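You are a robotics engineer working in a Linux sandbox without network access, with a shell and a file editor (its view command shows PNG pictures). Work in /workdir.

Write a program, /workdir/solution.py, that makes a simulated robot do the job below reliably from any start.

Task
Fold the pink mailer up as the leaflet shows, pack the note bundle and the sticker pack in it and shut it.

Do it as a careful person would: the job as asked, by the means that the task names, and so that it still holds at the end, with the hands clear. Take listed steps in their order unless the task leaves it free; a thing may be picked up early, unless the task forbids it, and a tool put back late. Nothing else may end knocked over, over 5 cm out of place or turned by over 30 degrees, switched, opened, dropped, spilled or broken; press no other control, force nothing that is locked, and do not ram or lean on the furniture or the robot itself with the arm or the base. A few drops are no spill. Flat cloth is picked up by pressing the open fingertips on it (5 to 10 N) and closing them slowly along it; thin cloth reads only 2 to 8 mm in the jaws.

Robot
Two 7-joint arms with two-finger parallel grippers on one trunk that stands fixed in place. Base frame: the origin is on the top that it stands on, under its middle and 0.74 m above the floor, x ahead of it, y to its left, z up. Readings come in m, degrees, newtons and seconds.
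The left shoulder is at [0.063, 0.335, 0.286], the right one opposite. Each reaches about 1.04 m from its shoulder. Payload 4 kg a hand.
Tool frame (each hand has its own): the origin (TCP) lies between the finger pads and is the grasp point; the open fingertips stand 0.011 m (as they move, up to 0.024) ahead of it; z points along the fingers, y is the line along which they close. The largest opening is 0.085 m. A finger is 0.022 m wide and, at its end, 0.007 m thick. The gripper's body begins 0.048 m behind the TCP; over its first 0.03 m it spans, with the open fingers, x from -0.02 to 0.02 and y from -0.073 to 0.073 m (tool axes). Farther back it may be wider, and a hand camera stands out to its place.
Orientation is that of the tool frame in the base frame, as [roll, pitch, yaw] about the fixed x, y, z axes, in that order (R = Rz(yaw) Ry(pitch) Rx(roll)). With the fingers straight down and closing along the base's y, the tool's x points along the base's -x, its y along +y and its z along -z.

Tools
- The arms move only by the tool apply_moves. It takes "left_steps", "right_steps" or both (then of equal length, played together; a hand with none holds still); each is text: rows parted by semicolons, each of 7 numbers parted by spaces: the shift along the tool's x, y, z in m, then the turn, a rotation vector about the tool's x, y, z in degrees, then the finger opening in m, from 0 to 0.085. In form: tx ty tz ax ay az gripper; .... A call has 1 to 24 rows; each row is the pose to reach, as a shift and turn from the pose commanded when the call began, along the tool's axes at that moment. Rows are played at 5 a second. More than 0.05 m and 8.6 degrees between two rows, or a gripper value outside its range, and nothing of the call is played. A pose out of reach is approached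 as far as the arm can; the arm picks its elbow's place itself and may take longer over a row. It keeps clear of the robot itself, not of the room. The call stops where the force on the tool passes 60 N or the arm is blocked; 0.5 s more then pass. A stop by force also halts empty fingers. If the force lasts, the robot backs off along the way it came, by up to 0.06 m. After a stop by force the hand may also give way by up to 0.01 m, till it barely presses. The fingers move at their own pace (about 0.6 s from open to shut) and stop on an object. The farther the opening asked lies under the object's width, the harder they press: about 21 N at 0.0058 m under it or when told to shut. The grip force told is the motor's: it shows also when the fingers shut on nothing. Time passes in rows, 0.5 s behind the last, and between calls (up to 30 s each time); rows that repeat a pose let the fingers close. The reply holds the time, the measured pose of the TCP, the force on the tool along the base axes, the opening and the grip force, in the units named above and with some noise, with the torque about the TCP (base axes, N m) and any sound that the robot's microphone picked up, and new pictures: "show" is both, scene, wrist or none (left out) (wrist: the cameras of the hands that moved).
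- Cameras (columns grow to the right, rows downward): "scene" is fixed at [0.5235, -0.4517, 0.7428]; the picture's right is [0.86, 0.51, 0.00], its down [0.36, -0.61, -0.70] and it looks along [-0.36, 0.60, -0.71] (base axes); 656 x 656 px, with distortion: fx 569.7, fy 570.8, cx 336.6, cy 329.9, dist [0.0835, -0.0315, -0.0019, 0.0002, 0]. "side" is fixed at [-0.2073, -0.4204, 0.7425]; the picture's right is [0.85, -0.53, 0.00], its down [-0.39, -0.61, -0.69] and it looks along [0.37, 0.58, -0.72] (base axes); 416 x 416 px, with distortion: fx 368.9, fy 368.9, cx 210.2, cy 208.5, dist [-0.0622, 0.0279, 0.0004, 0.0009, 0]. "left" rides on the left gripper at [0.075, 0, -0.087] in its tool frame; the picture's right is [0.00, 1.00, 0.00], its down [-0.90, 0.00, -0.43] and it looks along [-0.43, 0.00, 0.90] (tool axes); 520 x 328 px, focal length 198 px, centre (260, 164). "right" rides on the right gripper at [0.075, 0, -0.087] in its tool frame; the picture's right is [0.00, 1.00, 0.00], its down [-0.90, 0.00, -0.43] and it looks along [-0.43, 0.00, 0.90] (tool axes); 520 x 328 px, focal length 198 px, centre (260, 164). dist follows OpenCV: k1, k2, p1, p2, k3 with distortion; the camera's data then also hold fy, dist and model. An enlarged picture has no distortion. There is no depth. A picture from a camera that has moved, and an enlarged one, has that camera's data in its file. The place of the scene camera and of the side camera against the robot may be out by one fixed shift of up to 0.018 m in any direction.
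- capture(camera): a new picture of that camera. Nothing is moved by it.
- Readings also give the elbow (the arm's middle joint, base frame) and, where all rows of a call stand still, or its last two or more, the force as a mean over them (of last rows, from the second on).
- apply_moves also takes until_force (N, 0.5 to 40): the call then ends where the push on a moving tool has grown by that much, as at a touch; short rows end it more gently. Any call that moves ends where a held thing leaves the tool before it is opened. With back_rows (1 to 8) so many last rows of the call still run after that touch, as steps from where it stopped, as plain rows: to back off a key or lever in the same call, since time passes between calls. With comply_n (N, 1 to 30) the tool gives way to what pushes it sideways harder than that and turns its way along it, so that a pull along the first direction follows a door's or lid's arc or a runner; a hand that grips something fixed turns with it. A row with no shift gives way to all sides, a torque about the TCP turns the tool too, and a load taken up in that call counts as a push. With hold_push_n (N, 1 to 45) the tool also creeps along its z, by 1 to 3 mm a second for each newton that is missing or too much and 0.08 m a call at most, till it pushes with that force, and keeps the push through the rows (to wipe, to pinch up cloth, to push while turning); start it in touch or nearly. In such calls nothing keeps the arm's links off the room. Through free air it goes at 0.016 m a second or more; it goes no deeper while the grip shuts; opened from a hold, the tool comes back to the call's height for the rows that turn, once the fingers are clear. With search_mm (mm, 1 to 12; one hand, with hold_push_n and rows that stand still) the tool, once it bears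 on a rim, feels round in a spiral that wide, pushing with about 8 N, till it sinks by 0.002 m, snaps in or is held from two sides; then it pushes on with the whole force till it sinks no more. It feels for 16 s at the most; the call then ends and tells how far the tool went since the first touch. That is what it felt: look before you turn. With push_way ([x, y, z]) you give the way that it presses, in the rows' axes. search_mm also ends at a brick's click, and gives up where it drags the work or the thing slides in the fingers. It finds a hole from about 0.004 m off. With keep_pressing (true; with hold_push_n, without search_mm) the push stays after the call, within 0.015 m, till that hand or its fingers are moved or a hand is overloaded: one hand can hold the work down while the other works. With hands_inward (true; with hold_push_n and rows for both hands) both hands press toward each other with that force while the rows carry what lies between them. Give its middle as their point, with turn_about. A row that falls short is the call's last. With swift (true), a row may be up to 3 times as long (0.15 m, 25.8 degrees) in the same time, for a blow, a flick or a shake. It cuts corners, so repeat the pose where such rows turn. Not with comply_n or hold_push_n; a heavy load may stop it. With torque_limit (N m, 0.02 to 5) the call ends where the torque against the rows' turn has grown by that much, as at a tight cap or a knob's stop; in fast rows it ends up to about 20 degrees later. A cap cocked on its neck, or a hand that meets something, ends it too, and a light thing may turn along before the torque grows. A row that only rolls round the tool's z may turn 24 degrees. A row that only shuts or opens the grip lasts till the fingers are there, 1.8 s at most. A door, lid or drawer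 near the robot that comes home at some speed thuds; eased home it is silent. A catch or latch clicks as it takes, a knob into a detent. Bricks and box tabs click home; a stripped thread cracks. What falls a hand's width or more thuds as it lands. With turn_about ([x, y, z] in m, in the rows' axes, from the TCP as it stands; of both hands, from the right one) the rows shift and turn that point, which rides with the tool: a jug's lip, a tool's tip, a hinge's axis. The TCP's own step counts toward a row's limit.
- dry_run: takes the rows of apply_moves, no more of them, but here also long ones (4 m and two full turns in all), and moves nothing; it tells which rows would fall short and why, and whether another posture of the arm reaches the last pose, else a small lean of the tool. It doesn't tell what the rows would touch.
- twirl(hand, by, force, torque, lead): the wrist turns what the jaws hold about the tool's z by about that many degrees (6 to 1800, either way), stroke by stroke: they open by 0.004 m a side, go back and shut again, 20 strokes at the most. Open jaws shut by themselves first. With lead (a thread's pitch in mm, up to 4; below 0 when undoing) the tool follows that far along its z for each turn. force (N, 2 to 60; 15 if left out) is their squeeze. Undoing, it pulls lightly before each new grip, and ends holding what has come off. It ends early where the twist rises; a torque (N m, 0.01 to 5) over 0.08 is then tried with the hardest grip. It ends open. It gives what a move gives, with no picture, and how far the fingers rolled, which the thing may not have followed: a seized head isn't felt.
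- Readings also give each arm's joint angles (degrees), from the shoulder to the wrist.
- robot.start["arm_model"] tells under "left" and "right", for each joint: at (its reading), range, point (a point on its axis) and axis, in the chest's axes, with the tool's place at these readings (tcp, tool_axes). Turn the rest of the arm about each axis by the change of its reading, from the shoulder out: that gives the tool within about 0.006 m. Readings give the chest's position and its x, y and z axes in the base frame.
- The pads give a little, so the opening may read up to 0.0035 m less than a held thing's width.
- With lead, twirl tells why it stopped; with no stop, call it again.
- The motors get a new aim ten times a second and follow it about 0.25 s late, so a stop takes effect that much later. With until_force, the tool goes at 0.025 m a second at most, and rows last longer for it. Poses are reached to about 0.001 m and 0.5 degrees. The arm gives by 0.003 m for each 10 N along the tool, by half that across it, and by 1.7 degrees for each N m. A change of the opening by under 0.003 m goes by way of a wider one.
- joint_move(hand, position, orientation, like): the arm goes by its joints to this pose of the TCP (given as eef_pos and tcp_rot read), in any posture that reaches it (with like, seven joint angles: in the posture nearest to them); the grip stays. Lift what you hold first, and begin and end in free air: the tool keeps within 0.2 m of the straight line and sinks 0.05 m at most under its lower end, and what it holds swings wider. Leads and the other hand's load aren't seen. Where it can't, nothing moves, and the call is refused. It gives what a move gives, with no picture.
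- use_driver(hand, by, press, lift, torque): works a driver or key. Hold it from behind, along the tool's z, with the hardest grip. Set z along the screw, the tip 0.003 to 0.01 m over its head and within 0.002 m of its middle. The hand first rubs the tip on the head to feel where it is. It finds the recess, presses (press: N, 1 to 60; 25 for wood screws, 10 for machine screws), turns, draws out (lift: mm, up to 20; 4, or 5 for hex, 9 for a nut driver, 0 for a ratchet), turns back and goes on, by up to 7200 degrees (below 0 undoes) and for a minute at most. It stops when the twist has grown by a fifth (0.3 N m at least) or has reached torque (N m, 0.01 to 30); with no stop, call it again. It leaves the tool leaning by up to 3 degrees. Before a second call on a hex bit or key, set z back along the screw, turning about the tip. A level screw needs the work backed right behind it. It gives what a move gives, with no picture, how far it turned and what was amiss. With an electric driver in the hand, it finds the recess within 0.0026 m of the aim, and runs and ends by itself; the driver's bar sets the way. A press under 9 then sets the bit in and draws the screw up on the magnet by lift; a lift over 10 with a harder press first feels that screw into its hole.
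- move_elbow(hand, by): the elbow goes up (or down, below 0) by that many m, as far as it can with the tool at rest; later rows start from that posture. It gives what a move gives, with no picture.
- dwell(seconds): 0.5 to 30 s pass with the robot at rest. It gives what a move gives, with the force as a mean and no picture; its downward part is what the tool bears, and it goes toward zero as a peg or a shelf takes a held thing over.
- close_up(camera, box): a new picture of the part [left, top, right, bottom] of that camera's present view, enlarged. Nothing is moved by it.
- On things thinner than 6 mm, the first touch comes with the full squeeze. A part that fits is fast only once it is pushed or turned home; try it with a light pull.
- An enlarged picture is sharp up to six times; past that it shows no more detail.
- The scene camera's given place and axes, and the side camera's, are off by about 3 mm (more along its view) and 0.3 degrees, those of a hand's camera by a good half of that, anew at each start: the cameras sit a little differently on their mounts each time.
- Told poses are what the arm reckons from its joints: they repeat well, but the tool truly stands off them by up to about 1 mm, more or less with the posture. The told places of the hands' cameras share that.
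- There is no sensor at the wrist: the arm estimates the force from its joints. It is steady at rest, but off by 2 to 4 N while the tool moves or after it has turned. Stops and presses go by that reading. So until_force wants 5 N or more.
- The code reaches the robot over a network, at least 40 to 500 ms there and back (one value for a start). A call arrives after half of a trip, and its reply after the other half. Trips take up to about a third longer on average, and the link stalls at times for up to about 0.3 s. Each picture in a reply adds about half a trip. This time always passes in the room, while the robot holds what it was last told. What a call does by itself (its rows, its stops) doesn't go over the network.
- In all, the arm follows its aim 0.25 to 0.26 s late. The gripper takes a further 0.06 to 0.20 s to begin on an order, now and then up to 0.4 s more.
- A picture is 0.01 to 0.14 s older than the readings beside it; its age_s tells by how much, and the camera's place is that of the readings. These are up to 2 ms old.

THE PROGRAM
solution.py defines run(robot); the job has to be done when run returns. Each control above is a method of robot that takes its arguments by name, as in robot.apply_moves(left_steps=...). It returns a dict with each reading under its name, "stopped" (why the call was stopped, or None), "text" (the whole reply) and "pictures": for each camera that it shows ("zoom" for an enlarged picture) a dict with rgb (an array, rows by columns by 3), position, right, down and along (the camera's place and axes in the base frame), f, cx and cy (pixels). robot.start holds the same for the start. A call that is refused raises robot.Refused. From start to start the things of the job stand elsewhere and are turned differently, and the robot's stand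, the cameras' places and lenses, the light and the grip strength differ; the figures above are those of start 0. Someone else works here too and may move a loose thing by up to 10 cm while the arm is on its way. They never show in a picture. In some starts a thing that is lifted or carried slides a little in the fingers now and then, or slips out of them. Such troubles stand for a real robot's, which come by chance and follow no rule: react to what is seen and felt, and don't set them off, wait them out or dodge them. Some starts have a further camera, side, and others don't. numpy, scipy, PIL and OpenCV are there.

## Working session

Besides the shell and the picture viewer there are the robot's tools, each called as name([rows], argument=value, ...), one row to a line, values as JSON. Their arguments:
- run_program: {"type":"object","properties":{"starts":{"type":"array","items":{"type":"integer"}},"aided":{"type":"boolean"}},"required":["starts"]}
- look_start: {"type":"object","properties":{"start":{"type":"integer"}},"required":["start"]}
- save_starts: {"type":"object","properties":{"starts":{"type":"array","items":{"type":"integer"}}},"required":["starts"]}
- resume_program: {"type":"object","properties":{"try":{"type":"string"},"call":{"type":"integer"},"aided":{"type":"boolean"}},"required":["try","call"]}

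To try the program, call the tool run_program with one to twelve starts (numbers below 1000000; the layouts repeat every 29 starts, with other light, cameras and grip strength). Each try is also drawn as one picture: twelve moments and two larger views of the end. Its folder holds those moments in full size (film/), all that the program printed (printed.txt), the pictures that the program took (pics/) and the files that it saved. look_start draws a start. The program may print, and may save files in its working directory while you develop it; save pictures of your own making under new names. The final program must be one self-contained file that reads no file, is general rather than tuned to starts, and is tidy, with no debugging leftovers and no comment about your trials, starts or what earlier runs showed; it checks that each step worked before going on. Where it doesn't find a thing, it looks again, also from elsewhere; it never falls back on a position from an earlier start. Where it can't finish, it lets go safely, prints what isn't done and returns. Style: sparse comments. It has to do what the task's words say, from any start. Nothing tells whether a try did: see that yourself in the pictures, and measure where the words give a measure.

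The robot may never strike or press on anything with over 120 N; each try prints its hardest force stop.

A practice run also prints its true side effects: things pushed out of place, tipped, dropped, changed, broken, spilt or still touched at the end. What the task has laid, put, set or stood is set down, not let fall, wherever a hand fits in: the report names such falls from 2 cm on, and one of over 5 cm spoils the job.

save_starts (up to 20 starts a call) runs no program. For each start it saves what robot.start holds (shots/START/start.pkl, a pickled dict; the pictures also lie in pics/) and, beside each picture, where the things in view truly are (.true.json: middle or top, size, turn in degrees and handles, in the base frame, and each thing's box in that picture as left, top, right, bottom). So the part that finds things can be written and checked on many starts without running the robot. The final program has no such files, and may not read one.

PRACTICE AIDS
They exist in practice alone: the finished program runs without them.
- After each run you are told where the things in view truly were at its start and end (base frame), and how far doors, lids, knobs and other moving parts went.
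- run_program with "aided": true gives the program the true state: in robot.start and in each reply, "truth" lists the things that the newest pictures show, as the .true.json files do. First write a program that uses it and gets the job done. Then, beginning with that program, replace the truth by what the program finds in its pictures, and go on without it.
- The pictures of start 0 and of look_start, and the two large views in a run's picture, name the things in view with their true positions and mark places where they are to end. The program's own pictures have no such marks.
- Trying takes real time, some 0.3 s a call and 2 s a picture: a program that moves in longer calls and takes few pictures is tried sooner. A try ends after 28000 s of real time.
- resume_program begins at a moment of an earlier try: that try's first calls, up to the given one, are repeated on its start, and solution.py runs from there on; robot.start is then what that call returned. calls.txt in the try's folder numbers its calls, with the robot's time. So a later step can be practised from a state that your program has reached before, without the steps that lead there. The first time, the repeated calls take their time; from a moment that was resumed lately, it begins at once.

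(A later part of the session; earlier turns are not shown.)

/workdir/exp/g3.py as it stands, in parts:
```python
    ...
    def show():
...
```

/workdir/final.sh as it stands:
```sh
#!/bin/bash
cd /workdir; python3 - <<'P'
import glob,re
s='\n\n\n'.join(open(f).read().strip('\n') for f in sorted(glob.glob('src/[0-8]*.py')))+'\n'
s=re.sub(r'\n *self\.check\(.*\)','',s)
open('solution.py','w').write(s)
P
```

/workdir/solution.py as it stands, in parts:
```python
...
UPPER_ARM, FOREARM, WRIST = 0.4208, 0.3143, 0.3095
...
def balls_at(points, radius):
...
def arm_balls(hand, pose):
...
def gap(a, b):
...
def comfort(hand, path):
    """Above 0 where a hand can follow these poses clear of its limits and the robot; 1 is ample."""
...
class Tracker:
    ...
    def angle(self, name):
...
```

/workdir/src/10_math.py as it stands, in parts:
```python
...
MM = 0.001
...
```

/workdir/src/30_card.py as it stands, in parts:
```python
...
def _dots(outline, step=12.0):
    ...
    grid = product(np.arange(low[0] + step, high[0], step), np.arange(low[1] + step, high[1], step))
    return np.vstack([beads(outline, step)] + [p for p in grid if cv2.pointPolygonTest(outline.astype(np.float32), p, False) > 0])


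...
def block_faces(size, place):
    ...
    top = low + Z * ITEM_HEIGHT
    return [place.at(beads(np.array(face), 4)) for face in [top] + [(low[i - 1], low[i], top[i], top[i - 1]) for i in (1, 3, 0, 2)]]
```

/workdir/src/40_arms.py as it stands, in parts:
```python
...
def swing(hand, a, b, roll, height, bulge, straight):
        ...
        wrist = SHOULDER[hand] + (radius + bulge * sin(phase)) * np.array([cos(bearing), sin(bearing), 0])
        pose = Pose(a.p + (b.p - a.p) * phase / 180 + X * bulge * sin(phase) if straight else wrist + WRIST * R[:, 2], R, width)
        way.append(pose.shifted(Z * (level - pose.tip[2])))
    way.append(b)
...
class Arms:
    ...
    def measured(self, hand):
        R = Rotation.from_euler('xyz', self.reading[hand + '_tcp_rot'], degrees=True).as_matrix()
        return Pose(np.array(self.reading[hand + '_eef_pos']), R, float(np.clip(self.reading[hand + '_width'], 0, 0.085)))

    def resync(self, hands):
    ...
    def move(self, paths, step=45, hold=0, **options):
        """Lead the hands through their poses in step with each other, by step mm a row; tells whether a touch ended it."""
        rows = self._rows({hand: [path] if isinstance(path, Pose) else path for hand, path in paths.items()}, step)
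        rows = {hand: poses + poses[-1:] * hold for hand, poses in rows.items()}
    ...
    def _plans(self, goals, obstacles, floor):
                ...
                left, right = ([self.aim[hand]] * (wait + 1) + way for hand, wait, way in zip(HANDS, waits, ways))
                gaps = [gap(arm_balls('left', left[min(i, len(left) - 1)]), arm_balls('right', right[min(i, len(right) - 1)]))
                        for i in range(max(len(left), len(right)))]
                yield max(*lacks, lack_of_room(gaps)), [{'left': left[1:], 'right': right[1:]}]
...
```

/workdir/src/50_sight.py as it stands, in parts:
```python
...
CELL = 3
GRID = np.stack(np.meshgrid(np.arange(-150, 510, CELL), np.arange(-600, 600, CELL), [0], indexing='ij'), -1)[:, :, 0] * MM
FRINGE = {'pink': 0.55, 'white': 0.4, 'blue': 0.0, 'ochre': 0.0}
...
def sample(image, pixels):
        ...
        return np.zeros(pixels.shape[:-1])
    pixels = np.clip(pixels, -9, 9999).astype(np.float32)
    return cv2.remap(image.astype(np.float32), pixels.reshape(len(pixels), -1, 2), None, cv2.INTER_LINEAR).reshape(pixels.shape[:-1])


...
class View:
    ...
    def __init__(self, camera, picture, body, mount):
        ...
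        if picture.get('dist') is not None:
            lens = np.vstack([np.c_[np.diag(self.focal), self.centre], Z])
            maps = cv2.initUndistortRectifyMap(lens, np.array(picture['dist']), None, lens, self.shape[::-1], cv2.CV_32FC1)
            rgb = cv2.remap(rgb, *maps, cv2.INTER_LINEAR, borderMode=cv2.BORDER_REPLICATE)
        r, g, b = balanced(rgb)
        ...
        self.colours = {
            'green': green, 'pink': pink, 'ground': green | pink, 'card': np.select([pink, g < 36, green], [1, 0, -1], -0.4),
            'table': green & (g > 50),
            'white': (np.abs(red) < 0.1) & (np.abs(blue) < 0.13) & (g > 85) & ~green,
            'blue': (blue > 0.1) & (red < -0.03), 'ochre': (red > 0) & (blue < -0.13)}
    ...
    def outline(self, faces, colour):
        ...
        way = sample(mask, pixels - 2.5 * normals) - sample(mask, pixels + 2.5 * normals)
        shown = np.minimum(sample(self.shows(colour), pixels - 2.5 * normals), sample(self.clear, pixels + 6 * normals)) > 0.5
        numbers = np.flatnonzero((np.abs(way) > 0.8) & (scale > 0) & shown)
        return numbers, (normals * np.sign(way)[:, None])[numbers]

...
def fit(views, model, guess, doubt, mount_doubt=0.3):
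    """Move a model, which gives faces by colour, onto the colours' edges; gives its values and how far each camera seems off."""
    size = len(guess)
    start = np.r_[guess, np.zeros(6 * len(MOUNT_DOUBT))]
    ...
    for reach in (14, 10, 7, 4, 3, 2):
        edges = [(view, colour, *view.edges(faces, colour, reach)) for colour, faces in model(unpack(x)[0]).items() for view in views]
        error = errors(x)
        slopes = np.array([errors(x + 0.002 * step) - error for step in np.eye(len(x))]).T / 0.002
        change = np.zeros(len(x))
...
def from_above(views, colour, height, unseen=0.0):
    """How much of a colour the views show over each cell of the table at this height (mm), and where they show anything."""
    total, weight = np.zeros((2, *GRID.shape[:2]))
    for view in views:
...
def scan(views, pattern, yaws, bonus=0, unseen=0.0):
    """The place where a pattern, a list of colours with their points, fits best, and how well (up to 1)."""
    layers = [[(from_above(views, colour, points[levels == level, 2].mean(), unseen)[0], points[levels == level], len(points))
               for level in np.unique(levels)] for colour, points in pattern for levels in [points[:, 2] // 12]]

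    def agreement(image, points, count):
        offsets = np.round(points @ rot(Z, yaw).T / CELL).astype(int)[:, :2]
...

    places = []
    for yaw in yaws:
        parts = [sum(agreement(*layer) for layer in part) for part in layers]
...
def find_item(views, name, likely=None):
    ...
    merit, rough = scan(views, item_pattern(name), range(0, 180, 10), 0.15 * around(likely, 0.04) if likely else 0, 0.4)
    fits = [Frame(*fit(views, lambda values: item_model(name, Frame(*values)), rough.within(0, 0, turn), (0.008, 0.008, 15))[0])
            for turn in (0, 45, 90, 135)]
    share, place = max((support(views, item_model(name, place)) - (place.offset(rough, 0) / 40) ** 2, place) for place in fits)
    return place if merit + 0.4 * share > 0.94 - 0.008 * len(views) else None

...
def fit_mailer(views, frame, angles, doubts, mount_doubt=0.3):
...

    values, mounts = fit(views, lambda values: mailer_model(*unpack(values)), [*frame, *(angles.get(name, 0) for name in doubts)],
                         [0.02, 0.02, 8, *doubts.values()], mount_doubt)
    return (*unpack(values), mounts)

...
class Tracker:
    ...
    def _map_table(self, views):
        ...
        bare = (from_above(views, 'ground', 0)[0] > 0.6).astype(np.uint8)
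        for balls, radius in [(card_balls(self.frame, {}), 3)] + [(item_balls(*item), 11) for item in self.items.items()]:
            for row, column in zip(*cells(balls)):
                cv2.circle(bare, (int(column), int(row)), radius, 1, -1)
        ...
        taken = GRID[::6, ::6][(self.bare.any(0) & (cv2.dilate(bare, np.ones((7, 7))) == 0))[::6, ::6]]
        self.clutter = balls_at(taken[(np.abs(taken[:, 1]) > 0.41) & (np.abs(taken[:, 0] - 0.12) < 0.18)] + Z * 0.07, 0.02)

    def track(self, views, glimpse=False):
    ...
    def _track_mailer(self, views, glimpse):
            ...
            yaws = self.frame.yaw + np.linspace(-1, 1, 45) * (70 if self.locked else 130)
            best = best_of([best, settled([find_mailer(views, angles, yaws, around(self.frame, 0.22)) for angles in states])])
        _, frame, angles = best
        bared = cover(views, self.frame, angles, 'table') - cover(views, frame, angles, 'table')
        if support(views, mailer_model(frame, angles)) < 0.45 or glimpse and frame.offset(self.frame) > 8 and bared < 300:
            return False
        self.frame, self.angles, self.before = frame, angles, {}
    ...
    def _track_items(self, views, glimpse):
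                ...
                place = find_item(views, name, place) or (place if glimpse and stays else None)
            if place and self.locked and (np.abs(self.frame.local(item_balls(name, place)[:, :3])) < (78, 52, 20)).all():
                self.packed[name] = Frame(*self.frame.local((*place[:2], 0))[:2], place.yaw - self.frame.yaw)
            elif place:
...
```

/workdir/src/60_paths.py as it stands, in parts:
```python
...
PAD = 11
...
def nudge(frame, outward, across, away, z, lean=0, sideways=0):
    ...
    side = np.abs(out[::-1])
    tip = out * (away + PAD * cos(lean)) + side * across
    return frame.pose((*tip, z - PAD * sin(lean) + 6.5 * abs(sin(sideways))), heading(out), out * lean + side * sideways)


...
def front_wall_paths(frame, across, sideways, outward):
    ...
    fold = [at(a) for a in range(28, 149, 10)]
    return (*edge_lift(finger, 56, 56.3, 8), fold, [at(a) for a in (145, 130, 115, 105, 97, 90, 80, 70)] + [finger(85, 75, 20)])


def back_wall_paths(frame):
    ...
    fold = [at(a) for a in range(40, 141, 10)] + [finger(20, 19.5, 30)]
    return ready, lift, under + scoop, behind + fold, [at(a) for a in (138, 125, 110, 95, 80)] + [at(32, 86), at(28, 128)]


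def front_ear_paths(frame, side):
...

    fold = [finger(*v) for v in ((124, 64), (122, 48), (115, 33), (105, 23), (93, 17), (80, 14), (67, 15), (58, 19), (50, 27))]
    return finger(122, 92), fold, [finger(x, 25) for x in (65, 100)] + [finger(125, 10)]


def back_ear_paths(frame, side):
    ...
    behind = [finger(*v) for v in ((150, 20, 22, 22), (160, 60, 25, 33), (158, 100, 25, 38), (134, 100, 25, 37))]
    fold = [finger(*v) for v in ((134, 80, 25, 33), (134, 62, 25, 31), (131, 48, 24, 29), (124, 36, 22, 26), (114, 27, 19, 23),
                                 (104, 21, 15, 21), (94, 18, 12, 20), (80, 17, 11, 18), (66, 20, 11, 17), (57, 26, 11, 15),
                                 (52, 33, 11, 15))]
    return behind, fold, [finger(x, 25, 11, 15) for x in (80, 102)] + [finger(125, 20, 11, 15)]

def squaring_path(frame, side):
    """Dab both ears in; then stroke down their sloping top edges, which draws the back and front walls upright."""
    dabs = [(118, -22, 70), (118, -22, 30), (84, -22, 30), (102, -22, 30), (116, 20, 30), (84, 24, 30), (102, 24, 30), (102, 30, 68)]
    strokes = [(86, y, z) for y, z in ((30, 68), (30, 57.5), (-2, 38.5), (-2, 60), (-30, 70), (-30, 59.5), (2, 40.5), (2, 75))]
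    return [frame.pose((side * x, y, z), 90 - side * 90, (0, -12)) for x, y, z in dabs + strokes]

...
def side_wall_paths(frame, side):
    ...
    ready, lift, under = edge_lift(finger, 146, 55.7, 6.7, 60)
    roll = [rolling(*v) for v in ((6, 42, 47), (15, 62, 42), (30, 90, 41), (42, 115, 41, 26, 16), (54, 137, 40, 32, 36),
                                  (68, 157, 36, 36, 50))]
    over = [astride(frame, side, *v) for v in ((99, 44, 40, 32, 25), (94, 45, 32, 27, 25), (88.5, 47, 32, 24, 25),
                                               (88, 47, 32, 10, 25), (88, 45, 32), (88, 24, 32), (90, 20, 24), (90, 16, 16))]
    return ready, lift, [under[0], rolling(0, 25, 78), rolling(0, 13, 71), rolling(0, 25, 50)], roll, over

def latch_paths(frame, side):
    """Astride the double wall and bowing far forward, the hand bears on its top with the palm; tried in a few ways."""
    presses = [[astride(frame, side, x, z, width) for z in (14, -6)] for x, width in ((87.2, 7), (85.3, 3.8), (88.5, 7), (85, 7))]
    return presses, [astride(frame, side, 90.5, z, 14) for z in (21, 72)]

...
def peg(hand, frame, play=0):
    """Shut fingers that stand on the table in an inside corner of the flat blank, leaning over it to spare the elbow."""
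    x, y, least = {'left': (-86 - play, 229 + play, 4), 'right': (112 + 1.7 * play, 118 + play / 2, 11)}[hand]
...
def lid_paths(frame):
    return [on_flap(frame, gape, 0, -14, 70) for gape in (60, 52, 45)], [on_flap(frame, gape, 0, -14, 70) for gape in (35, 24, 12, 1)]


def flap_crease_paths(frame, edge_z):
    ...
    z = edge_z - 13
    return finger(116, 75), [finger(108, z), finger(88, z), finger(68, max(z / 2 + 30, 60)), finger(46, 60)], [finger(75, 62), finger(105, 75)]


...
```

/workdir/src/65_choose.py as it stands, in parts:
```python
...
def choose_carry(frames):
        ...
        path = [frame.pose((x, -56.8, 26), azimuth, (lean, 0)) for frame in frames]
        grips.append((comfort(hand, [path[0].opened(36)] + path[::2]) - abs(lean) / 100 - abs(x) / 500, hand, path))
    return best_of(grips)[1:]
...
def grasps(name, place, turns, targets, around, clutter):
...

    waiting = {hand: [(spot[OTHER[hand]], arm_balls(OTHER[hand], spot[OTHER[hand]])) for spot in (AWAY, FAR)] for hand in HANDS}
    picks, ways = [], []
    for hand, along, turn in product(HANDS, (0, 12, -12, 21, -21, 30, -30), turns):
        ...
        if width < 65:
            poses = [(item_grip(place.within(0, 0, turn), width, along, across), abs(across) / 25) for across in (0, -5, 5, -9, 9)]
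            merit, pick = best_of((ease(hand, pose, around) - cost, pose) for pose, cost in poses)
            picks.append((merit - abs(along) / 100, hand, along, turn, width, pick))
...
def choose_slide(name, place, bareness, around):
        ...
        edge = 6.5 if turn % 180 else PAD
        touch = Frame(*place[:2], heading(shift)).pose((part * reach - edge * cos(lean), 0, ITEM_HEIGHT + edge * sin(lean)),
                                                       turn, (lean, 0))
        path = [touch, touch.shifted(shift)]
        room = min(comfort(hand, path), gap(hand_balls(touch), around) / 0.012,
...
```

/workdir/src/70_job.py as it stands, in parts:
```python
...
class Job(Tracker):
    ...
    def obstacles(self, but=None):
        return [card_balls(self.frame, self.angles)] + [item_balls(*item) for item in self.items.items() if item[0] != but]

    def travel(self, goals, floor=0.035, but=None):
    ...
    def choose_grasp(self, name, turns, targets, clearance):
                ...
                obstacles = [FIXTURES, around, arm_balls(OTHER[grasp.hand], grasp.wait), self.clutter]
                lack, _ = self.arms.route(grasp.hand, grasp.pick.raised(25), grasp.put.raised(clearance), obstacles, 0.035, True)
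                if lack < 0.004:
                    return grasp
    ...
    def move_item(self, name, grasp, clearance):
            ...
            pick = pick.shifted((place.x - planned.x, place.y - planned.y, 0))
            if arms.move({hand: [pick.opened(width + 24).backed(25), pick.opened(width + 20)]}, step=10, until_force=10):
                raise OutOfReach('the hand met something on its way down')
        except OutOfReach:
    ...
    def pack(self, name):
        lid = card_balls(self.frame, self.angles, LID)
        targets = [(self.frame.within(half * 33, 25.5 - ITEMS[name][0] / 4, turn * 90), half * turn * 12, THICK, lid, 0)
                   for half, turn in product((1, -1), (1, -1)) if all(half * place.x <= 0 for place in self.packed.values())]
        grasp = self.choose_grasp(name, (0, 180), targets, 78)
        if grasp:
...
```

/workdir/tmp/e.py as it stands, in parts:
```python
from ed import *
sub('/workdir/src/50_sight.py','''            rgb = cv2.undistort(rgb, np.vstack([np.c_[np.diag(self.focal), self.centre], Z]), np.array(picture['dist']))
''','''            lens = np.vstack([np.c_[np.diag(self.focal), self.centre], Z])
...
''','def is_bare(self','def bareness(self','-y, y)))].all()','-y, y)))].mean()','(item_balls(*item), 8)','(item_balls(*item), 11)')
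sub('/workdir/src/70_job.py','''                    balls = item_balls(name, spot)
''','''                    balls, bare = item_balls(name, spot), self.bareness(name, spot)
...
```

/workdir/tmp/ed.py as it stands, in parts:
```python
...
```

```bash
cd /workdir && python3 - <<'E'
import sys; sys.path.insert(0,'tmp')
from ed import *
sub('src/30_card.py','''    return np.vstack([beads(outline, step)] + [p for p in grid if cv2.pointPolygonTest(outline.astype(np.float32), p, False) > 0])
''','''    inside = [p for p in grid if cv2.pointPolygonTest(outline.astype(np.float32), p, False) > 0]
    return np.vstack([beads(outline, step)] + inside)
''','''    return [place.at(beads(np.array(face), 4)) for face in [top] + [(low[i - 1], low[i], top[i], top[i - 1]) for i in (1, 3, 0, 2)]]
''','''    sides = [(low[i - 1], low[i], top[i], top[i - 1]) for i in (1, 3, 0, 2)]
    return [place.at(beads(np.array(face), 4)) for face in [top] + sides]
''')
sub('src/40_arms.py','''        pose = Pose(a.p + (b.p - a.p) * phase / 180 + X * bulge * sin(phase) if straight else wrist + WRIST * R[:, 2], R, width)
''','''        on_line = a.p + (b.p - a.p) * phase / 180 + X * bulge * sin(phase)
        pose = Pose(on_line if straight else wrist + WRIST * R[:, 2], R, width)
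''','''        return Pose(np.array(self.reading[hand + '_eef_pos']), R, float(np.clip(self.reading[hand + '_width'], 0, 0.085)))
''','''        return Pose(np.array(self.reading[hand + '_eef_pos']), R, min(max(self.reading[hand + '_width'], 0), 0.085))
''','''        """Lead the hands through their poses in step with each other, by step mm a row; tells whether a touch ended it."""
''','''        """Lead the hands through their poses together, by step mm a row; tells whether a touch ended it."""
''','''        if any(float(m) > 0.007 or float(turn) > 4 for m, turn in re.findall(r'short by ([\\d.]+) m and ([\\d.]+) deg', text)):
''','''        shortfalls = re.findall(r'short by ([\\d.]+) m and ([\\d.]+) deg', text)
        if any(float(length) > 0.007 or float(turn) > 4 for length, turn in shortfalls):
''','''                gaps = [gap(arm_balls('left', left[min(i, len(left) - 1)]), arm_balls('right', right[min(i, len(right) - 1)]))
''','''                gaps = [gap(arm_balls('left', left[:i + 1][-1]), arm_balls('right', right[:i + 1][-1]))
''')
sub('src/50_sight.py',"GRID = np.stack(np.meshgrid(np.arange(-150, 510, CELL), np.arange(-600, 600, CELL), [0], indexing='ij'), -1)[:, :, 0] * MM","GRID = np.stack(np.mgrid[-150:510:CELL, -600:600:CELL, :1], -1)[:, :, 0] * MM",
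'''    pixels = np.clip(pixels, -9, 9999).astype(np.float32)
    return cv2.remap(image.astype(np.float32), pixels.reshape(len(pixels), -1, 2), None, cv2.INTER_LINEAR).reshape(pixels.shape[:-1])
''','''    places = np.clip(pixels, -9, 9999).astype(np.float32).reshape(len(pixels), -1, 2)
    return cv2.remap(image.astype(np.float32), places, None, cv2.INTER_LINEAR).reshape(pixels.shape[:-1])
''','''            maps = cv2.initUndistortRectifyMap(lens, np.array(picture['dist']), None, lens, self.shape[::-1], cv2.CV_32FC1)
''','''            maps = cv2.initUndistortRectifyMap(lens, distortion, None, lens, self.shape[::-1], cv2.CV_32FC1)
''',"            lens = np.vstack([np.c_[np.diag(self.focal), self.centre], Z])\n","            lens, distortion = np.vstack([np.c_[np.diag(self.focal), self.centre], Z]), np.array(picture['dist'])\n",
'''            'green': green, 'pink': pink, 'ground': green | pink, 'card': np.select([pink, g < 36, green], [1, 0, -1], -0.4),
            'table': green & (g > 50),
''','''            'pink': pink, 'ground': green | pink, 'table': green & (g > 50),
            'card': np.select([pink, g < 36, green], [1, 0, -1], -0.4),
''','''        shown = np.minimum(sample(self.shows(colour), pixels - 2.5 * normals), sample(self.clear, pixels + 6 * normals)) > 0.5
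        numbers = np.flatnonzero((np.abs(way) > 0.8) & (scale > 0) & shown)
''','''        shown = np.minimum(sample(self.shows(colour), pixels - 2.5 * normals), sample(self.clear, pixels + 6 * normals))
        numbers = np.flatnonzero((np.abs(way) > 0.8) & (scale > 0) & (shown > 0.5))
''','''    """Move a model, which gives faces by colour, onto the colours' edges; gives its values and how far each camera seems off."""
''','''    """Move a model's coloured faces onto the colours' edges; gives its values and how far each camera seems off."""
''','''        edges = [(view, colour, *view.edges(faces, colour, reach)) for colour, faces in model(unpack(x)[0]).items() for view in views]
''','''        edges = [(view, colour, *view.edges(faces, colour, reach))
                 for colour, faces in model(unpack(x)[0]).items() for view in views]
''','''    """How much of a colour the views show over each cell of the table at this height (mm), and where they show anything."""
''','''    """How much of a colour the views show over each cell of the table at this height (mm), and which cells show."""
''','''    layers = [[(from_above(views, colour, points[levels == level, 2].mean(), unseen)[0], points[levels == level], len(points))
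               for level in np.unique(levels)] for colour, points in pattern for levels in [points[:, 2] // 12]]

    def agreement''','''    def by_height(points):
        return [points[points[:, 2] // 12 == level] for level in np.unique(points[:, 2] // 12)]

    def agreement''','''    places = []
    for yaw''','''    layers = [[(from_above(views, colour, layer[:, 2].mean(), unseen)[0], layer, len(points))
               for layer in by_height(points)] for colour, points in pattern]
    places = []
    for yaw''','''    fits = [Frame(*fit(views, lambda values: item_model(name, Frame(*values)), rough.within(0, 0, turn), (0.008, 0.008, 15))[0])
''','''    fits = [Frame(*fit(views, lambda v: item_model(name, Frame(*v)), rough.within(0, 0, turn), (0.008, 0.008, 15))[0])
''','''    share, place = max((support(views, item_model(name, place)) - (place.offset(rough, 0) / 40) ** 2, place) for place in fits)
''','''    share, place = max((support(views, item_model(name, at)) - (at.offset(rough, 0) / 40) ** 2, at) for at in fits)
''','''    values, mounts = fit(views, lambda values: mailer_model(*unpack(values)), [*frame, *(angles.get(name, 0) for name in doubts)],
                         [0.02, 0.02, 8, *doubts.values()], mount_doubt)
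''','''    guess, doubt = [*frame, *(angles.get(name, 0) for name in doubts)], [0.02, 0.02, 8, *doubts.values()]
    values, mounts = fit(views, lambda v: mailer_model(*unpack(v)), guess, doubt, mount_doubt)
''','''        for balls, radius in [(card_balls(self.frame, {}), 3)] + [(item_balls(*item), 11) for item in self.items.items()]:
''','''        loose = [(card_balls(self.frame, {}), 3)] + [(item_balls(*item), 11) for item in self.items.items()]
        for balls, radius in loose:
''','''        self.clutter = balls_at(taken[(np.abs(taken[:, 1]) > 0.41) & (np.abs(taken[:, 0] - 0.12) < 0.18)] + Z * 0.07, 0.02)
''','''        beyond = (np.abs(taken[:, 1]) > 0.41) & (np.abs(taken[:, 0] - 0.12) < 0.18)
        self.clutter = balls_at(taken[beyond] + Z * 0.07, 0.02)
''','''            best = best_of([best, settled([find_mailer(views, angles, yaws, around(self.frame, 0.22)) for angles in states])])
''','''            elsewhere = [find_mailer(views, angles, yaws, around(self.frame, 0.22)) for angles in states]
            best = best_of([best, settled(elsewhere)])
''','''        if support(views, mailer_model(frame, angles)) < 0.45 or glimpse and frame.offset(self.frame) > 8 and bared < 300:
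''','''        unproven = glimpse and frame.offset(self.frame) > 8 and bared < 300
        if unproven or support(views, mailer_model(frame, angles)) < 0.45:
''','''            if place and self.locked and (np.abs(self.frame.local(item_balls(name, place)[:, :3])) < (78, 52, 20)).all():
''','''            if place and self.locked and (abs(self.frame.local(item_balls(name, place)[:, :3])) < (78, 52, 20)).all():
''')
sub('src/60_paths.py','''    tip = out * (away + PAD * cos(lean)) + side * across
    return frame.pose((*tip, z - PAD * sin(lean) + 6.5 * abs(sin(sideways))), heading(out), out * lean + side * sideways)
''','''    tip = (*out * (away + PAD * cos(lean)) + side * across, z - PAD * sin(lean) + 6.5 * abs(sin(sideways)))
    return frame.pose(tip, heading(out), out * lean + side * sideways)
''','''    return (*edge_lift(finger, 56, 56.3, 8), fold, [at(a) for a in (145, 130, 115, 105, 97, 90, 80, 70)] + [finger(85, 75, 20)])
''','''    leave = [at(a) for a in (145, 130, 115, 105, 97, 90, 80, 70)] + [finger(85, 75, 20)]
    return (*edge_lift(finger, 56, 56.3, 8), fold, leave)
''','''    return ready, lift, under + scoop, behind + fold, [at(a) for a in (138, 125, 110, 95, 80)] + [at(32, 86), at(28, 128)]
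''','''    leave = [at(a) for a in (138, 125, 110, 95, 80)] + [at(32, 86), at(28, 128)]
    return ready, lift, under + scoop, behind + fold, leave
''','''    fold = [finger(*v) for v in ((124, 64), (122, 48), (115, 33), (105, 23), (93, 17), (80, 14), (67, 15), (58, 19), (50, 27))]
''','''    fold = [finger(*v) for v in ((124, 64), (122, 48), (115, 33), (105, 23), (93, 17), (80, 14), (67, 15), (58, 19),
                                 (50, 27))]
''','''    fold = [finger(*v) for v in ((134, 80, 25, 33), (134, 62, 25, 31), (131, 48, 24, 29), (124, 36, 22, 26), (114, 27, 19, 23),
                                 (104, 21, 15, 21), (94, 18, 12, 20), (80, 17, 11, 18), (66, 20, 11, 17), (57, 26, 11, 15),
                                 (52, 33, 11, 15))]
''','''    fold = [finger(*v) for v in ((134, 80, 25, 33), (134, 62, 25, 31), (131, 48, 24, 29), (124, 36, 22, 26),
                                 (114, 27, 19, 23), (104, 21, 15, 21), (94, 18, 12, 20), (80, 17, 11, 18),
                                 (66, 20, 11, 17), (57, 26, 11, 15), (52, 33, 11, 15))]
''','''(116, 20, 30), (84, 24, 30), (102, 24, 30), (102, 30, 68)]''','''
            (116, 20, 30), (84, 24, 30), (102, 24, 30), (102, 30, 68)]''','''(-30, 70), (-30, 59.5), (2, 40.5), (2, 75))]''','''
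                                       (-30, 70), (-30, 59.5), (2, 40.5), (2, 75))]''',
'''    roll = [rolling(*v) for v in ((6, 42, 47), (15, 62, 42), (30, 90, 41), (42, 115, 41, 26, 16), (54, 137, 40, 32, 36),
                                  (68, 157, 36, 36, 50))]
''','''    roll = [rolling(*v) for v in ((6, 42, 47), (15, 62, 42), (30, 90, 41),
                                  (42, 115, 41, 26, 16), (54, 137, 40, 32, 36), (68, 157, 36, 36, 50))]
''','''(88, 24, 32), (90, 20, 24), (90, 16, 16))]''','''(88, 24, 32),
                                               (90, 20, 24), (90, 16, 16))]''','''for z in (14, -6)] for x, width in''','''for z in (14, -6)]
               for x, width in''','''"""Shut fingers that stand on the table in an inside corner of the flat blank, leaning over it to spare the elbow."""''','''"""Shut fingers on the table in an inside corner of the flat blank, leaning over it to spare the elbow."""''',
'''    return [on_flap(frame, gape, 0, -14, 70) for gape in (60, 52, 45)], [on_flap(frame, gape, 0, -14, 70) for gape in (35, 24, 12, 1)]
''','''    return [[on_flap(frame, gape, 0, -14, 70) for gape in gapes] for gapes in ((60, 52, 45), (35, 24, 12, 1))]
''','''    return finger(116, 75), [finger(108, z), finger(88, z), finger(68, max(z / 2 + 30, 60)), finger(46, 60)], [finger(75, 62), finger(105, 75)]
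''','''    push = [finger(108, z), finger(88, z), finger(68, max(z / 2 + 30, 60)), finger(46, 60)]
    return finger(116, 75), push, [finger(75, 62), finger(105, 75)]
''')
sub('src/65_choose.py','''        grips.append((comfort(hand, [path[0].opened(36)] + path[::2]) - abs(lean) / 100 - abs(x) / 500, hand, path))''','''        grips.append((comfort(hand, [path[0].opened(36)] + path[::2]) - abs(lean) / 100 - abs(x) / 500, hand, path))''',
'''    waiting = {hand: [(spot[OTHER[hand]], arm_balls(OTHER[hand], spot[OTHER[hand]])) for spot in (AWAY, FAR)] for hand in HANDS}
''','''    waiting = {OTHER[hand]: [(spot[hand], arm_balls(hand, spot[hand])) for spot in (AWAY, FAR)] for hand in HANDS}
''','''abs(across) / 25) for across in''','''abs(across) / 25)
                     for across in''','''        touch = Frame(*place[:2], heading(shift)).pose((part * reach - edge * cos(lean), 0, ITEM_HEIGHT + edge * sin(lean)),
                                                       turn, (lean, 0))
''','''        tip = (part * reach - edge * cos(lean), 0, ITEM_HEIGHT + edge * sin(lean))
        touch = Frame(*place[:2], heading(shift)).pose(tip, turn, (lean, 0))
''')
sub('src/70_job.py','''        return [card_balls(self.frame, self.angles)] + [item_balls(*item) for item in self.items.items() if item[0] != but]
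''','''        items = [item_balls(name, place) for name, place in self.items.items() if name != but]
        return [card_balls(self.frame, self.angles)] + items
''','''                lack, _ = self.arms.route(grasp.hand, grasp.pick.raised(25), grasp.put.raised(clearance), obstacles, 0.035, True)
''','''                ends = grasp.pick.raised(25), grasp.put.raised(clearance)
                lack, _ = self.arms.route(grasp.hand, *ends, obstacles, 0.035, laden=True)
''','''            if arms.move({hand: [pick.opened(width + 24).backed(25), pick.opened(width + 20)]}, step=10, until_force=10):
''','''            descent = [pick.opened(width + 24).backed(25), pick.opened(width + 20)]
            if arms.move({hand: descent}, step=10, until_force=10):
''','''                   for half, turn in product((1, -1), (1, -1)) if all(half * place.x <= 0 for place in self.packed.values())]
''','''                   for half, turn in product(free_halves, (1, -1))]
''','''        lid = card_balls(self.frame, self.angles, LID)
''','''        lid = card_balls(self.frame, self.angles, LID)
        free_halves = [half for half in (1, -1) if all(half * place.x <= 0 for place in self.packed.values())]
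''')
import re
for f in ('src/60_paths.py',):
    s=open(f).read(); open(f,'w').write(re.sub(r' +\n','\n',s))
s=open('src/10_math.py').read()
open('src/10_math.py','w').write('"""Fold the pink mailer, pack the note bundle and the sticker pack in it and shut it."""\n'+s)
E
./final.sh; awk 'length>120{print FNR": "length": "$0}' solution.py; python3 -c "import solution"; cp -r src src_bak_0915; cd tmp; python3 t18.py | head -1;  python3 t19.py | head -2
```

```text
1239: 124:         yield Grasp(hand, width, pick, put, best_of((min(gap(arm, balls), 0.05), pose) for pose, balls in waiting[hand])[1])
1345: 124:         return min(self.angle(('front ear', side)), self.angle(('back ear', side))) > 50 or self.angle(('outer', side)) > 30
177 0.60 [  0.1   -0.28 100.  ] None
n 0.09 -0.283 101: slide left [0.07 0.04] [31. 18.] bend<85 flex 49..52 roll<150 room -1 GRASP left 78 fix 41 
n 0.125 -0.33 90: slide right [0.08 0.  ] [36. -0.] bend<140 flex 36..49 roll<90 room 9 GRASP left 78 fix 42 
```

```bash
cd /workdir && python3 - <<'E'
import sys; sys.path.insert(0,'tmp')
from ed import *
sub('src/65_choose.py','''        yield Grasp(hand, width, pick, put, best_of((min(gap(arm, balls), 0.05), pose) for pose, balls in waiting[hand])[1])
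''','''        _, wait = best_of((min(gap(arm, balls), 0.05), pose) for pose, balls in waiting[hand])
        yield Grasp(hand, width, pick, put, wait)
''')
sub('src/70_job.py','''        return min(self.angle(('front ear', side)), self.angle(('back ear', side))) > 50 or self.angle(('outer', side)) > 30
''','''        front, back, outer = (self.angle((name, side)) for name in ('front ear', 'back ear', 'outer'))
        return min(front, back) > 50 or outer > 30
''')
E
./final.sh; python3 -c "import solution"; rm -rf __pycache__; md5sum solution.py
```

```text
7bc9c4a92f45c845d539a9fdb2747562  solution.py
```

run_program(starts=[200,201,202,203,204,205,206,207,208,209])

```text
start 200: the program ran to its end; ended at 599 s after 271 calls; force stops 0; side effects: none; picture: runs/084_start200/film.png
truly, at the start (base frame, m): pink mailer middle [0.156, 0.136, 0.001], turned 120.0 degrees; note bundle middle [0.157, -0.185, 0.009], turned -4.0 degrees; pink mailer inside top [0.153, 0.134, 0.002], turned 120.0 degrees; sticker pack middle [0.156, 0.417, 0.009], turned 87.0 degrees; pink mailer left front ear middle [0.282, 0.083, 0.001], turned to -0.0 degrees (shut 90.0, open 0.0); pink mailer left inner wall middle [0.243, -0.017, 0.001], turned to 0.0 degrees (shut 90.0, open 0.0); pink mailer left wall top middle [0.228, 0.01, 0.001], turned to 0.0 degrees (shut 90.0, open 0.0); pink mailer left outer wall middle [0.213, 0.036, 0.001], turned to -0.0 degrees (shut 90.0, open 0.0); pink mailer front wall middle [0.229, 0.178, 0.001], turned to 0.0 degrees (shut 90.0, open 0.0); pink mailer left back ear middle [0.138, 0.001, 0.001], turned to 0.0 degrees (shut 90.0, open 0.0); pink mailer back wall middle [0.083, 0.094, 0.001], turned to -0.0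 degrees (shut 90.0, open 0.0); pink mailer right front ear middle [0.175, 0.271, 0.001], turned to -0.0 degrees (shut 90.0, open 0.0); pink mailer left lid wing middle [0.058, -0.034, 0.001], turned to 0.0 degrees (shut 90.0, open 0.0); pink mailer right outer wall middle [0.1, 0.235, 0.001], turned to -0.0 degrees (shut 90.0, open 0.0)
truly, at the end (base frame, m): pink mailer middle [0.206, -0.002, 0.001], turned 89.0 degrees; note bundle middle [0.205, 0.035, 0.011], turned 0.0 degrees; pink mailer inside top [0.202, -0.002, 0.002], turned 89.0 degrees; pink mailer left wall top middle [0.205, -0.086, 0.058], turned to 92.3 degrees (shut 90.0, open 0.0); pink mailer right wall top middle [0.207, 0.081, 0.058], turned to 95.1 degrees (shut 90.0, open 0.0); pink mailer left front ear middle [0.238, -0.086, 0.029], turned to 89.5 degrees (shut 90.0, open 0.0); pink mailer left lid wing middle [0.207, -0.081, 0.035], turned to 88.5 degrees (shut 90.0, open 0.0); pink mailer right lid wing middle [0.209, 0.076, 0.035], turned to 87.7 degrees (shut 90.0, open 0.0); pink mailer left outer wall middle [0.205, -0.088, 0.03], turned to 89.5 degrees (shut 90.0, open 0.0); pink mailer right outer wall middle [0.207, 0.084, 0.03], turned to 89.6 degrees (shut 90.0, open 0.0); pink mailer left inner wall middle [0.205, -0.084, 0.03], turned to 87.4 degrees (shut 90.0, open 0.0); pink mailer right inner wall middle [0.207, 0.079, 0.03], turned to 85.3 degrees (shut 90.0, open 0.0); pink mailer left back ear middle [0.175, -0.086, 0.027], turned to 89.5 degrees (shut 90.0, open 0.0); pink mailer right back ear middle [0.177, 0.082, 0.027], turned to 89.5 degrees (shut 90.0, open 0.0); pink mailer lid middle [0.207, -0.002, 0.057], turned to 90.0 degrees (shut 90.0, open 0.0); pink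 mailer tuck flap middle [0.261, -0.003, 0.03], turned to 89.5 degrees (shut 90.0, open 0.0)
truly, parts that move: pink mailer left front ear turns from 90 (shut) to 0 (open) degrees: -0 at the start, -25.2 to 154.9 on the way, 89.5 at the end; pink mailer left inner wall turns from 90 (shut) to 0 (open) degrees: 0 at the start, 0 to 134.2 on the way, 87.4 at the end; pink mailer left wall top turns from 90 (shut) to 0 (open) degrees: 0 at the start, 0 to 93.6 on the way, 92.3 at the end; pink mailer left outer wall turns from 90 (shut) to 0 (open) degrees: -0 at the start, -0.2 to 90.6 on the way, 89.5 at the end; pink mailer front wall turns from 90 (shut) to 0 (open) degrees: 0 at the start, 0 to 148 on the way, 86.7 at the end; pink mailer left back ear turns from 90 (shut) to 0 (open) degrees: 0 at the start, -24.5 to 153.6 on the way, 89.5 at the end; pink mailer back wall turns from 90 (shut) to 0 (open) degrees: -0 at the start, -0.1 to 147.8 on the way, 91.3 at the end; pink mailer right front ear turns from 90 (shut) to 0 (open) degrees: -0 at the start, -25.2 to 155.8 on the way, 89.5 at the end
The mailer is folded, packed and shut.

start 201: the program ran to its end; ended at 561 s after 269 calls; force stops 0; side effects: none; picture: runs/084_start201/film.png
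truly, at the start (base frame, m): pink mailer middle [0.166, 0.001, 0.001], turned 59.0 degrees; note bundle middle [0.216, -0.353, 0.009], turned -99.0 degrees; pink mailer inside top [0.163, 0.003, 0.002], turned 59.0 degrees; sticker pack middle [0.144, 0.259, 0.009], turned -35.0 degrees; pink mailer right inner wall middle [0.256, 0.152, 0.001], turned to 0.0 degrees (shut 90.0, open 0.0); pink mailer right front ear middle [0.292, 0.052, 0.001], turned to -0.0 degrees (shut 90.0, open 0.0); pink mailer right wall top middle [0.24, 0.126, 0.001], turned to 0.0 degrees (shut 90.0, open 0.0); pink mailer right outer wall middle [0.224, 0.1, 0.001], turned to -0.0 degrees (shut 90.0, open 0.0); pink mailer right back ear middle [0.15, 0.137, 0.001], turned to 0.0 degrees (shut 90.0, open 0.0); pink mailer front wall middle [0.238, -0.042, 0.001], turned to 0.0 degrees (shut 90.0, open 0.0); slotted wall middle [0.172, -0.545, 0.044], turned 90.0 degrees; pink mailer left front ear middle [0.182, -0.134, 0.001], turned to -0.0 degrees (shut 90.0, open 0.0)
truly, at the end (base frame, m): pink mailer middle [0.206, 0.0, 0.001], turned 90.0 degrees; note bundle middle [0.206, -0.035, 0.011], turned -178.0 degrees; sticker pack middle [0.203, 0.032, 0.011], turned -2.0 degrees; pink mailer left wall top middle [0.206, -0.084, 0.058], turned to 92.2 degrees (shut 90.0, open 0.0); pink mailer right wall top middle [0.205, 0.084, 0.058], turned to 91.7 degrees (shut 90.0, open 0.0); pink mailer left front ear middle [0.239, -0.083, 0.029], turned to 89.5 degrees (shut 90.0, open 0.0); pink mailer right front ear middle [0.238, 0.084, 0.029], turned to 89.5 degrees (shut 90.0, open 0.0); pink mailer left lid wing middle [0.207, -0.078, 0.035], turned to 88.3 degrees (shut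 90.0, open 0.0); pink mailer right lid wing middle [0.207, 0.079, 0.035], turned to 87.7 degrees (shut 90.0, open 0.0); pink mailer left outer wall middle [0.206, -0.086, 0.03], turned to 89.5 degrees (shut 90.0, open 0.0); pink mailer right outer wall middle [0.205, 0.086, 0.03], turned to 89.6 degrees (shut 90.0, open 0.0); pink mailer left inner wall middle [0.206, -0.081, 0.03], turned to 87.7 degrees (shut 90.0, open 0.0); pink mailer right inner wall middle [0.205, 0.082, 0.03], turned to 88.8 degrees (shut 90.0, open 0.0); pink mailer right back ear middle [0.175, 0.084, 0.027], turned to 89.5 degrees (shut 90.0, open 0.0); pink mailer lid middle [0.206, 0.0, 0.057], turned to 90.0 degrees (shut 90.0, open 0.0); pink mailer tuck flap middle [0.26, 0.0, 0.03], turned to 89.5 degrees (shut 90.0, open 0.0)
truly, parts that move: pink mailer right inner wall turns from 90 (shut) to 0 (open) degrees: 0 at the start, 0 to 129.9 on the way, 88.8 at the end; pink mailer right front ear turns from 90 (shut) to 0 (open) degrees: -0 at the start, -22.5 to 154.3 on the way, 89.5 at the end; pink mailer right wall top turns from 90 (shut) to 0 (open) degrees: 0 at the start, 0 to 92 on the way, 91.7 at the end; pink mailer right outer wall turns from 90 (shut) to 0 (open) degrees: -0 at the start, -0.2 to 90.5 on the way, 89.6 at the end; pink mailer right back ear turns from 90 (shut) to 0 (open) degrees: 0 at the start, -25.5 to 156.1 on the way, 89.5 at the end; pink mailer front wall turns from 90 (shut) to 0 (open) degrees: 0 at the start, 0 to 147.1 on the way, 86.9 at the end; pink mailer left front ear turns from 90 (shut) to 0 (open) degrees: -0 at the start, -22.5 to 155.9 on the way, 89.5 at the end; pink mailer left outer wall turns from 90 (shut) to 0 (open) degrees: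 -0 at the start, -0.2 to 90.6 on the way, 89.5 at the end
The mailer is folded, packed and shut.

start 202: the program ran to its end; ended at 562 s after 267 calls; force stops 0; side effects: none; picture: runs/084_start202/film.png
truly, at the start (base frame, m): pink mailer middle [0.212, -0.016, 0.001], turned 84.0 degrees; note bundle middle [0.27, -0.386, 0.009], turned -47.0 degrees; pink mailer inside top [0.208, -0.016, 0.002], turned 84.0 degrees; sticker pack middle [0.202, 0.329, 0.009], turned -153.0 degrees; pink mailer right front ear middle [0.306, 0.082, 0.001], turned to -0.0 degrees (shut 90.0, open 0.0); pink mailer front wall middle [0.296, -0.026, 0.001], turned to 0.0 degrees (shut 90.0, open 0.0); pink mailer right wall top middle [0.228, 0.128, 0.001], turned to 0.0 degrees (shut 90.0, open 0.0); pink mailer right inner wall middle [0.231, 0.158, 0.001], turned to 0.0 degrees (shut 90.0, open 0.0); pink mailer right outer wall middle [0.224, 0.097, 0.001], turned to -0.0 degrees (shut 90.0, open 0.0); pink mailer left front ear middle [0.283, -0.133, 0.001], turned to -0.0 degrees (shut 90.0, open 0.0); pink mailer right back ear middle [0.141, 0.1, 0.001], turned to 0.0 degrees (shut 90.0, open 0.0); pink mailer back wall middle [0.128, -0.007, 0.001], turned to -0.0 degrees (shut 90.0, open 0.0); pink mailer left outer wall middle [0.199, -0.13, 0.001], turned to -0.0 degrees (shut 90.0, open 0.0); pink mailer left inner wall middle [0.193, -0.191, 0.001], turned to 0.0 degrees (shut 90.0, open 0.0); pink mailer left wall top middle [0.196, -0.161, 0.001], turned to 0.0 degrees (shut 90.0, open 0.0)
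truly, at the end (base frame, m): pink mailer middle [0.21, -0.004, 0.001], turned 92.0 degrees; note bundle middle [0.214, 0.034, 0.011], turned -179.0 degrees; pink mailer inside top [0.206, -0.004, 0.002], turned 92.0 degrees; sticker pack middle [0.209, -0.036, 0.011], turned -178.0 degrees; pink mailer left wall top middle [0.214, -0.087, 0.058], turned to 93.1 degrees (shut 90.0, open 0.0); pink mailer right wall top middle [0.207, 0.08, 0.058], turned to 90.3 degrees (shut 90.0, open 0.0); pink mailer left front ear middle [0.247, -0.086, 0.03], turned to 89.5 degrees (shut 90.0, open 0.0); pink mailer right front ear middle [0.241, 0.081, 0.03], turned to 89.5 degrees (shut 90.0, open 0.0); pink mailer left lid wing middle [0.215, -0.082, 0.036], turned to 88.3 degrees (shut 90.0, open 0.0); pink mailer left outer wall middle [0.214, -0.09, 0.03], turned to 89.5 degrees (shut 90.0, open 0.0); pink mailer right lid wing middle [0.209, 0.075, 0.036], turned to 87.7 degrees (shut 90.0, open 0.0); pink mailer left inner wall middle [0.214, -0.085, 0.03], turned to 86.8 degrees (shut 90.0, open 0.0); pink mailer right outer wall middle [0.207, 0.082, 0.03], turned to 89.6 degrees (shut 90.0, open 0.0); pink mailer right inner wall middle [0.207, 0.078, 0.03], turned to 90.1 degrees (shut 90.0, open 0.0); pink mailer left back ear middle [0.183, -0.088, 0.027], turned to 89.5 degrees (shut 90.0, open 0.0); pink mailer right back ear middle [0.176, 0.079, 0.027], turned to 89.5 degrees (shut 90.0, open 0.0)
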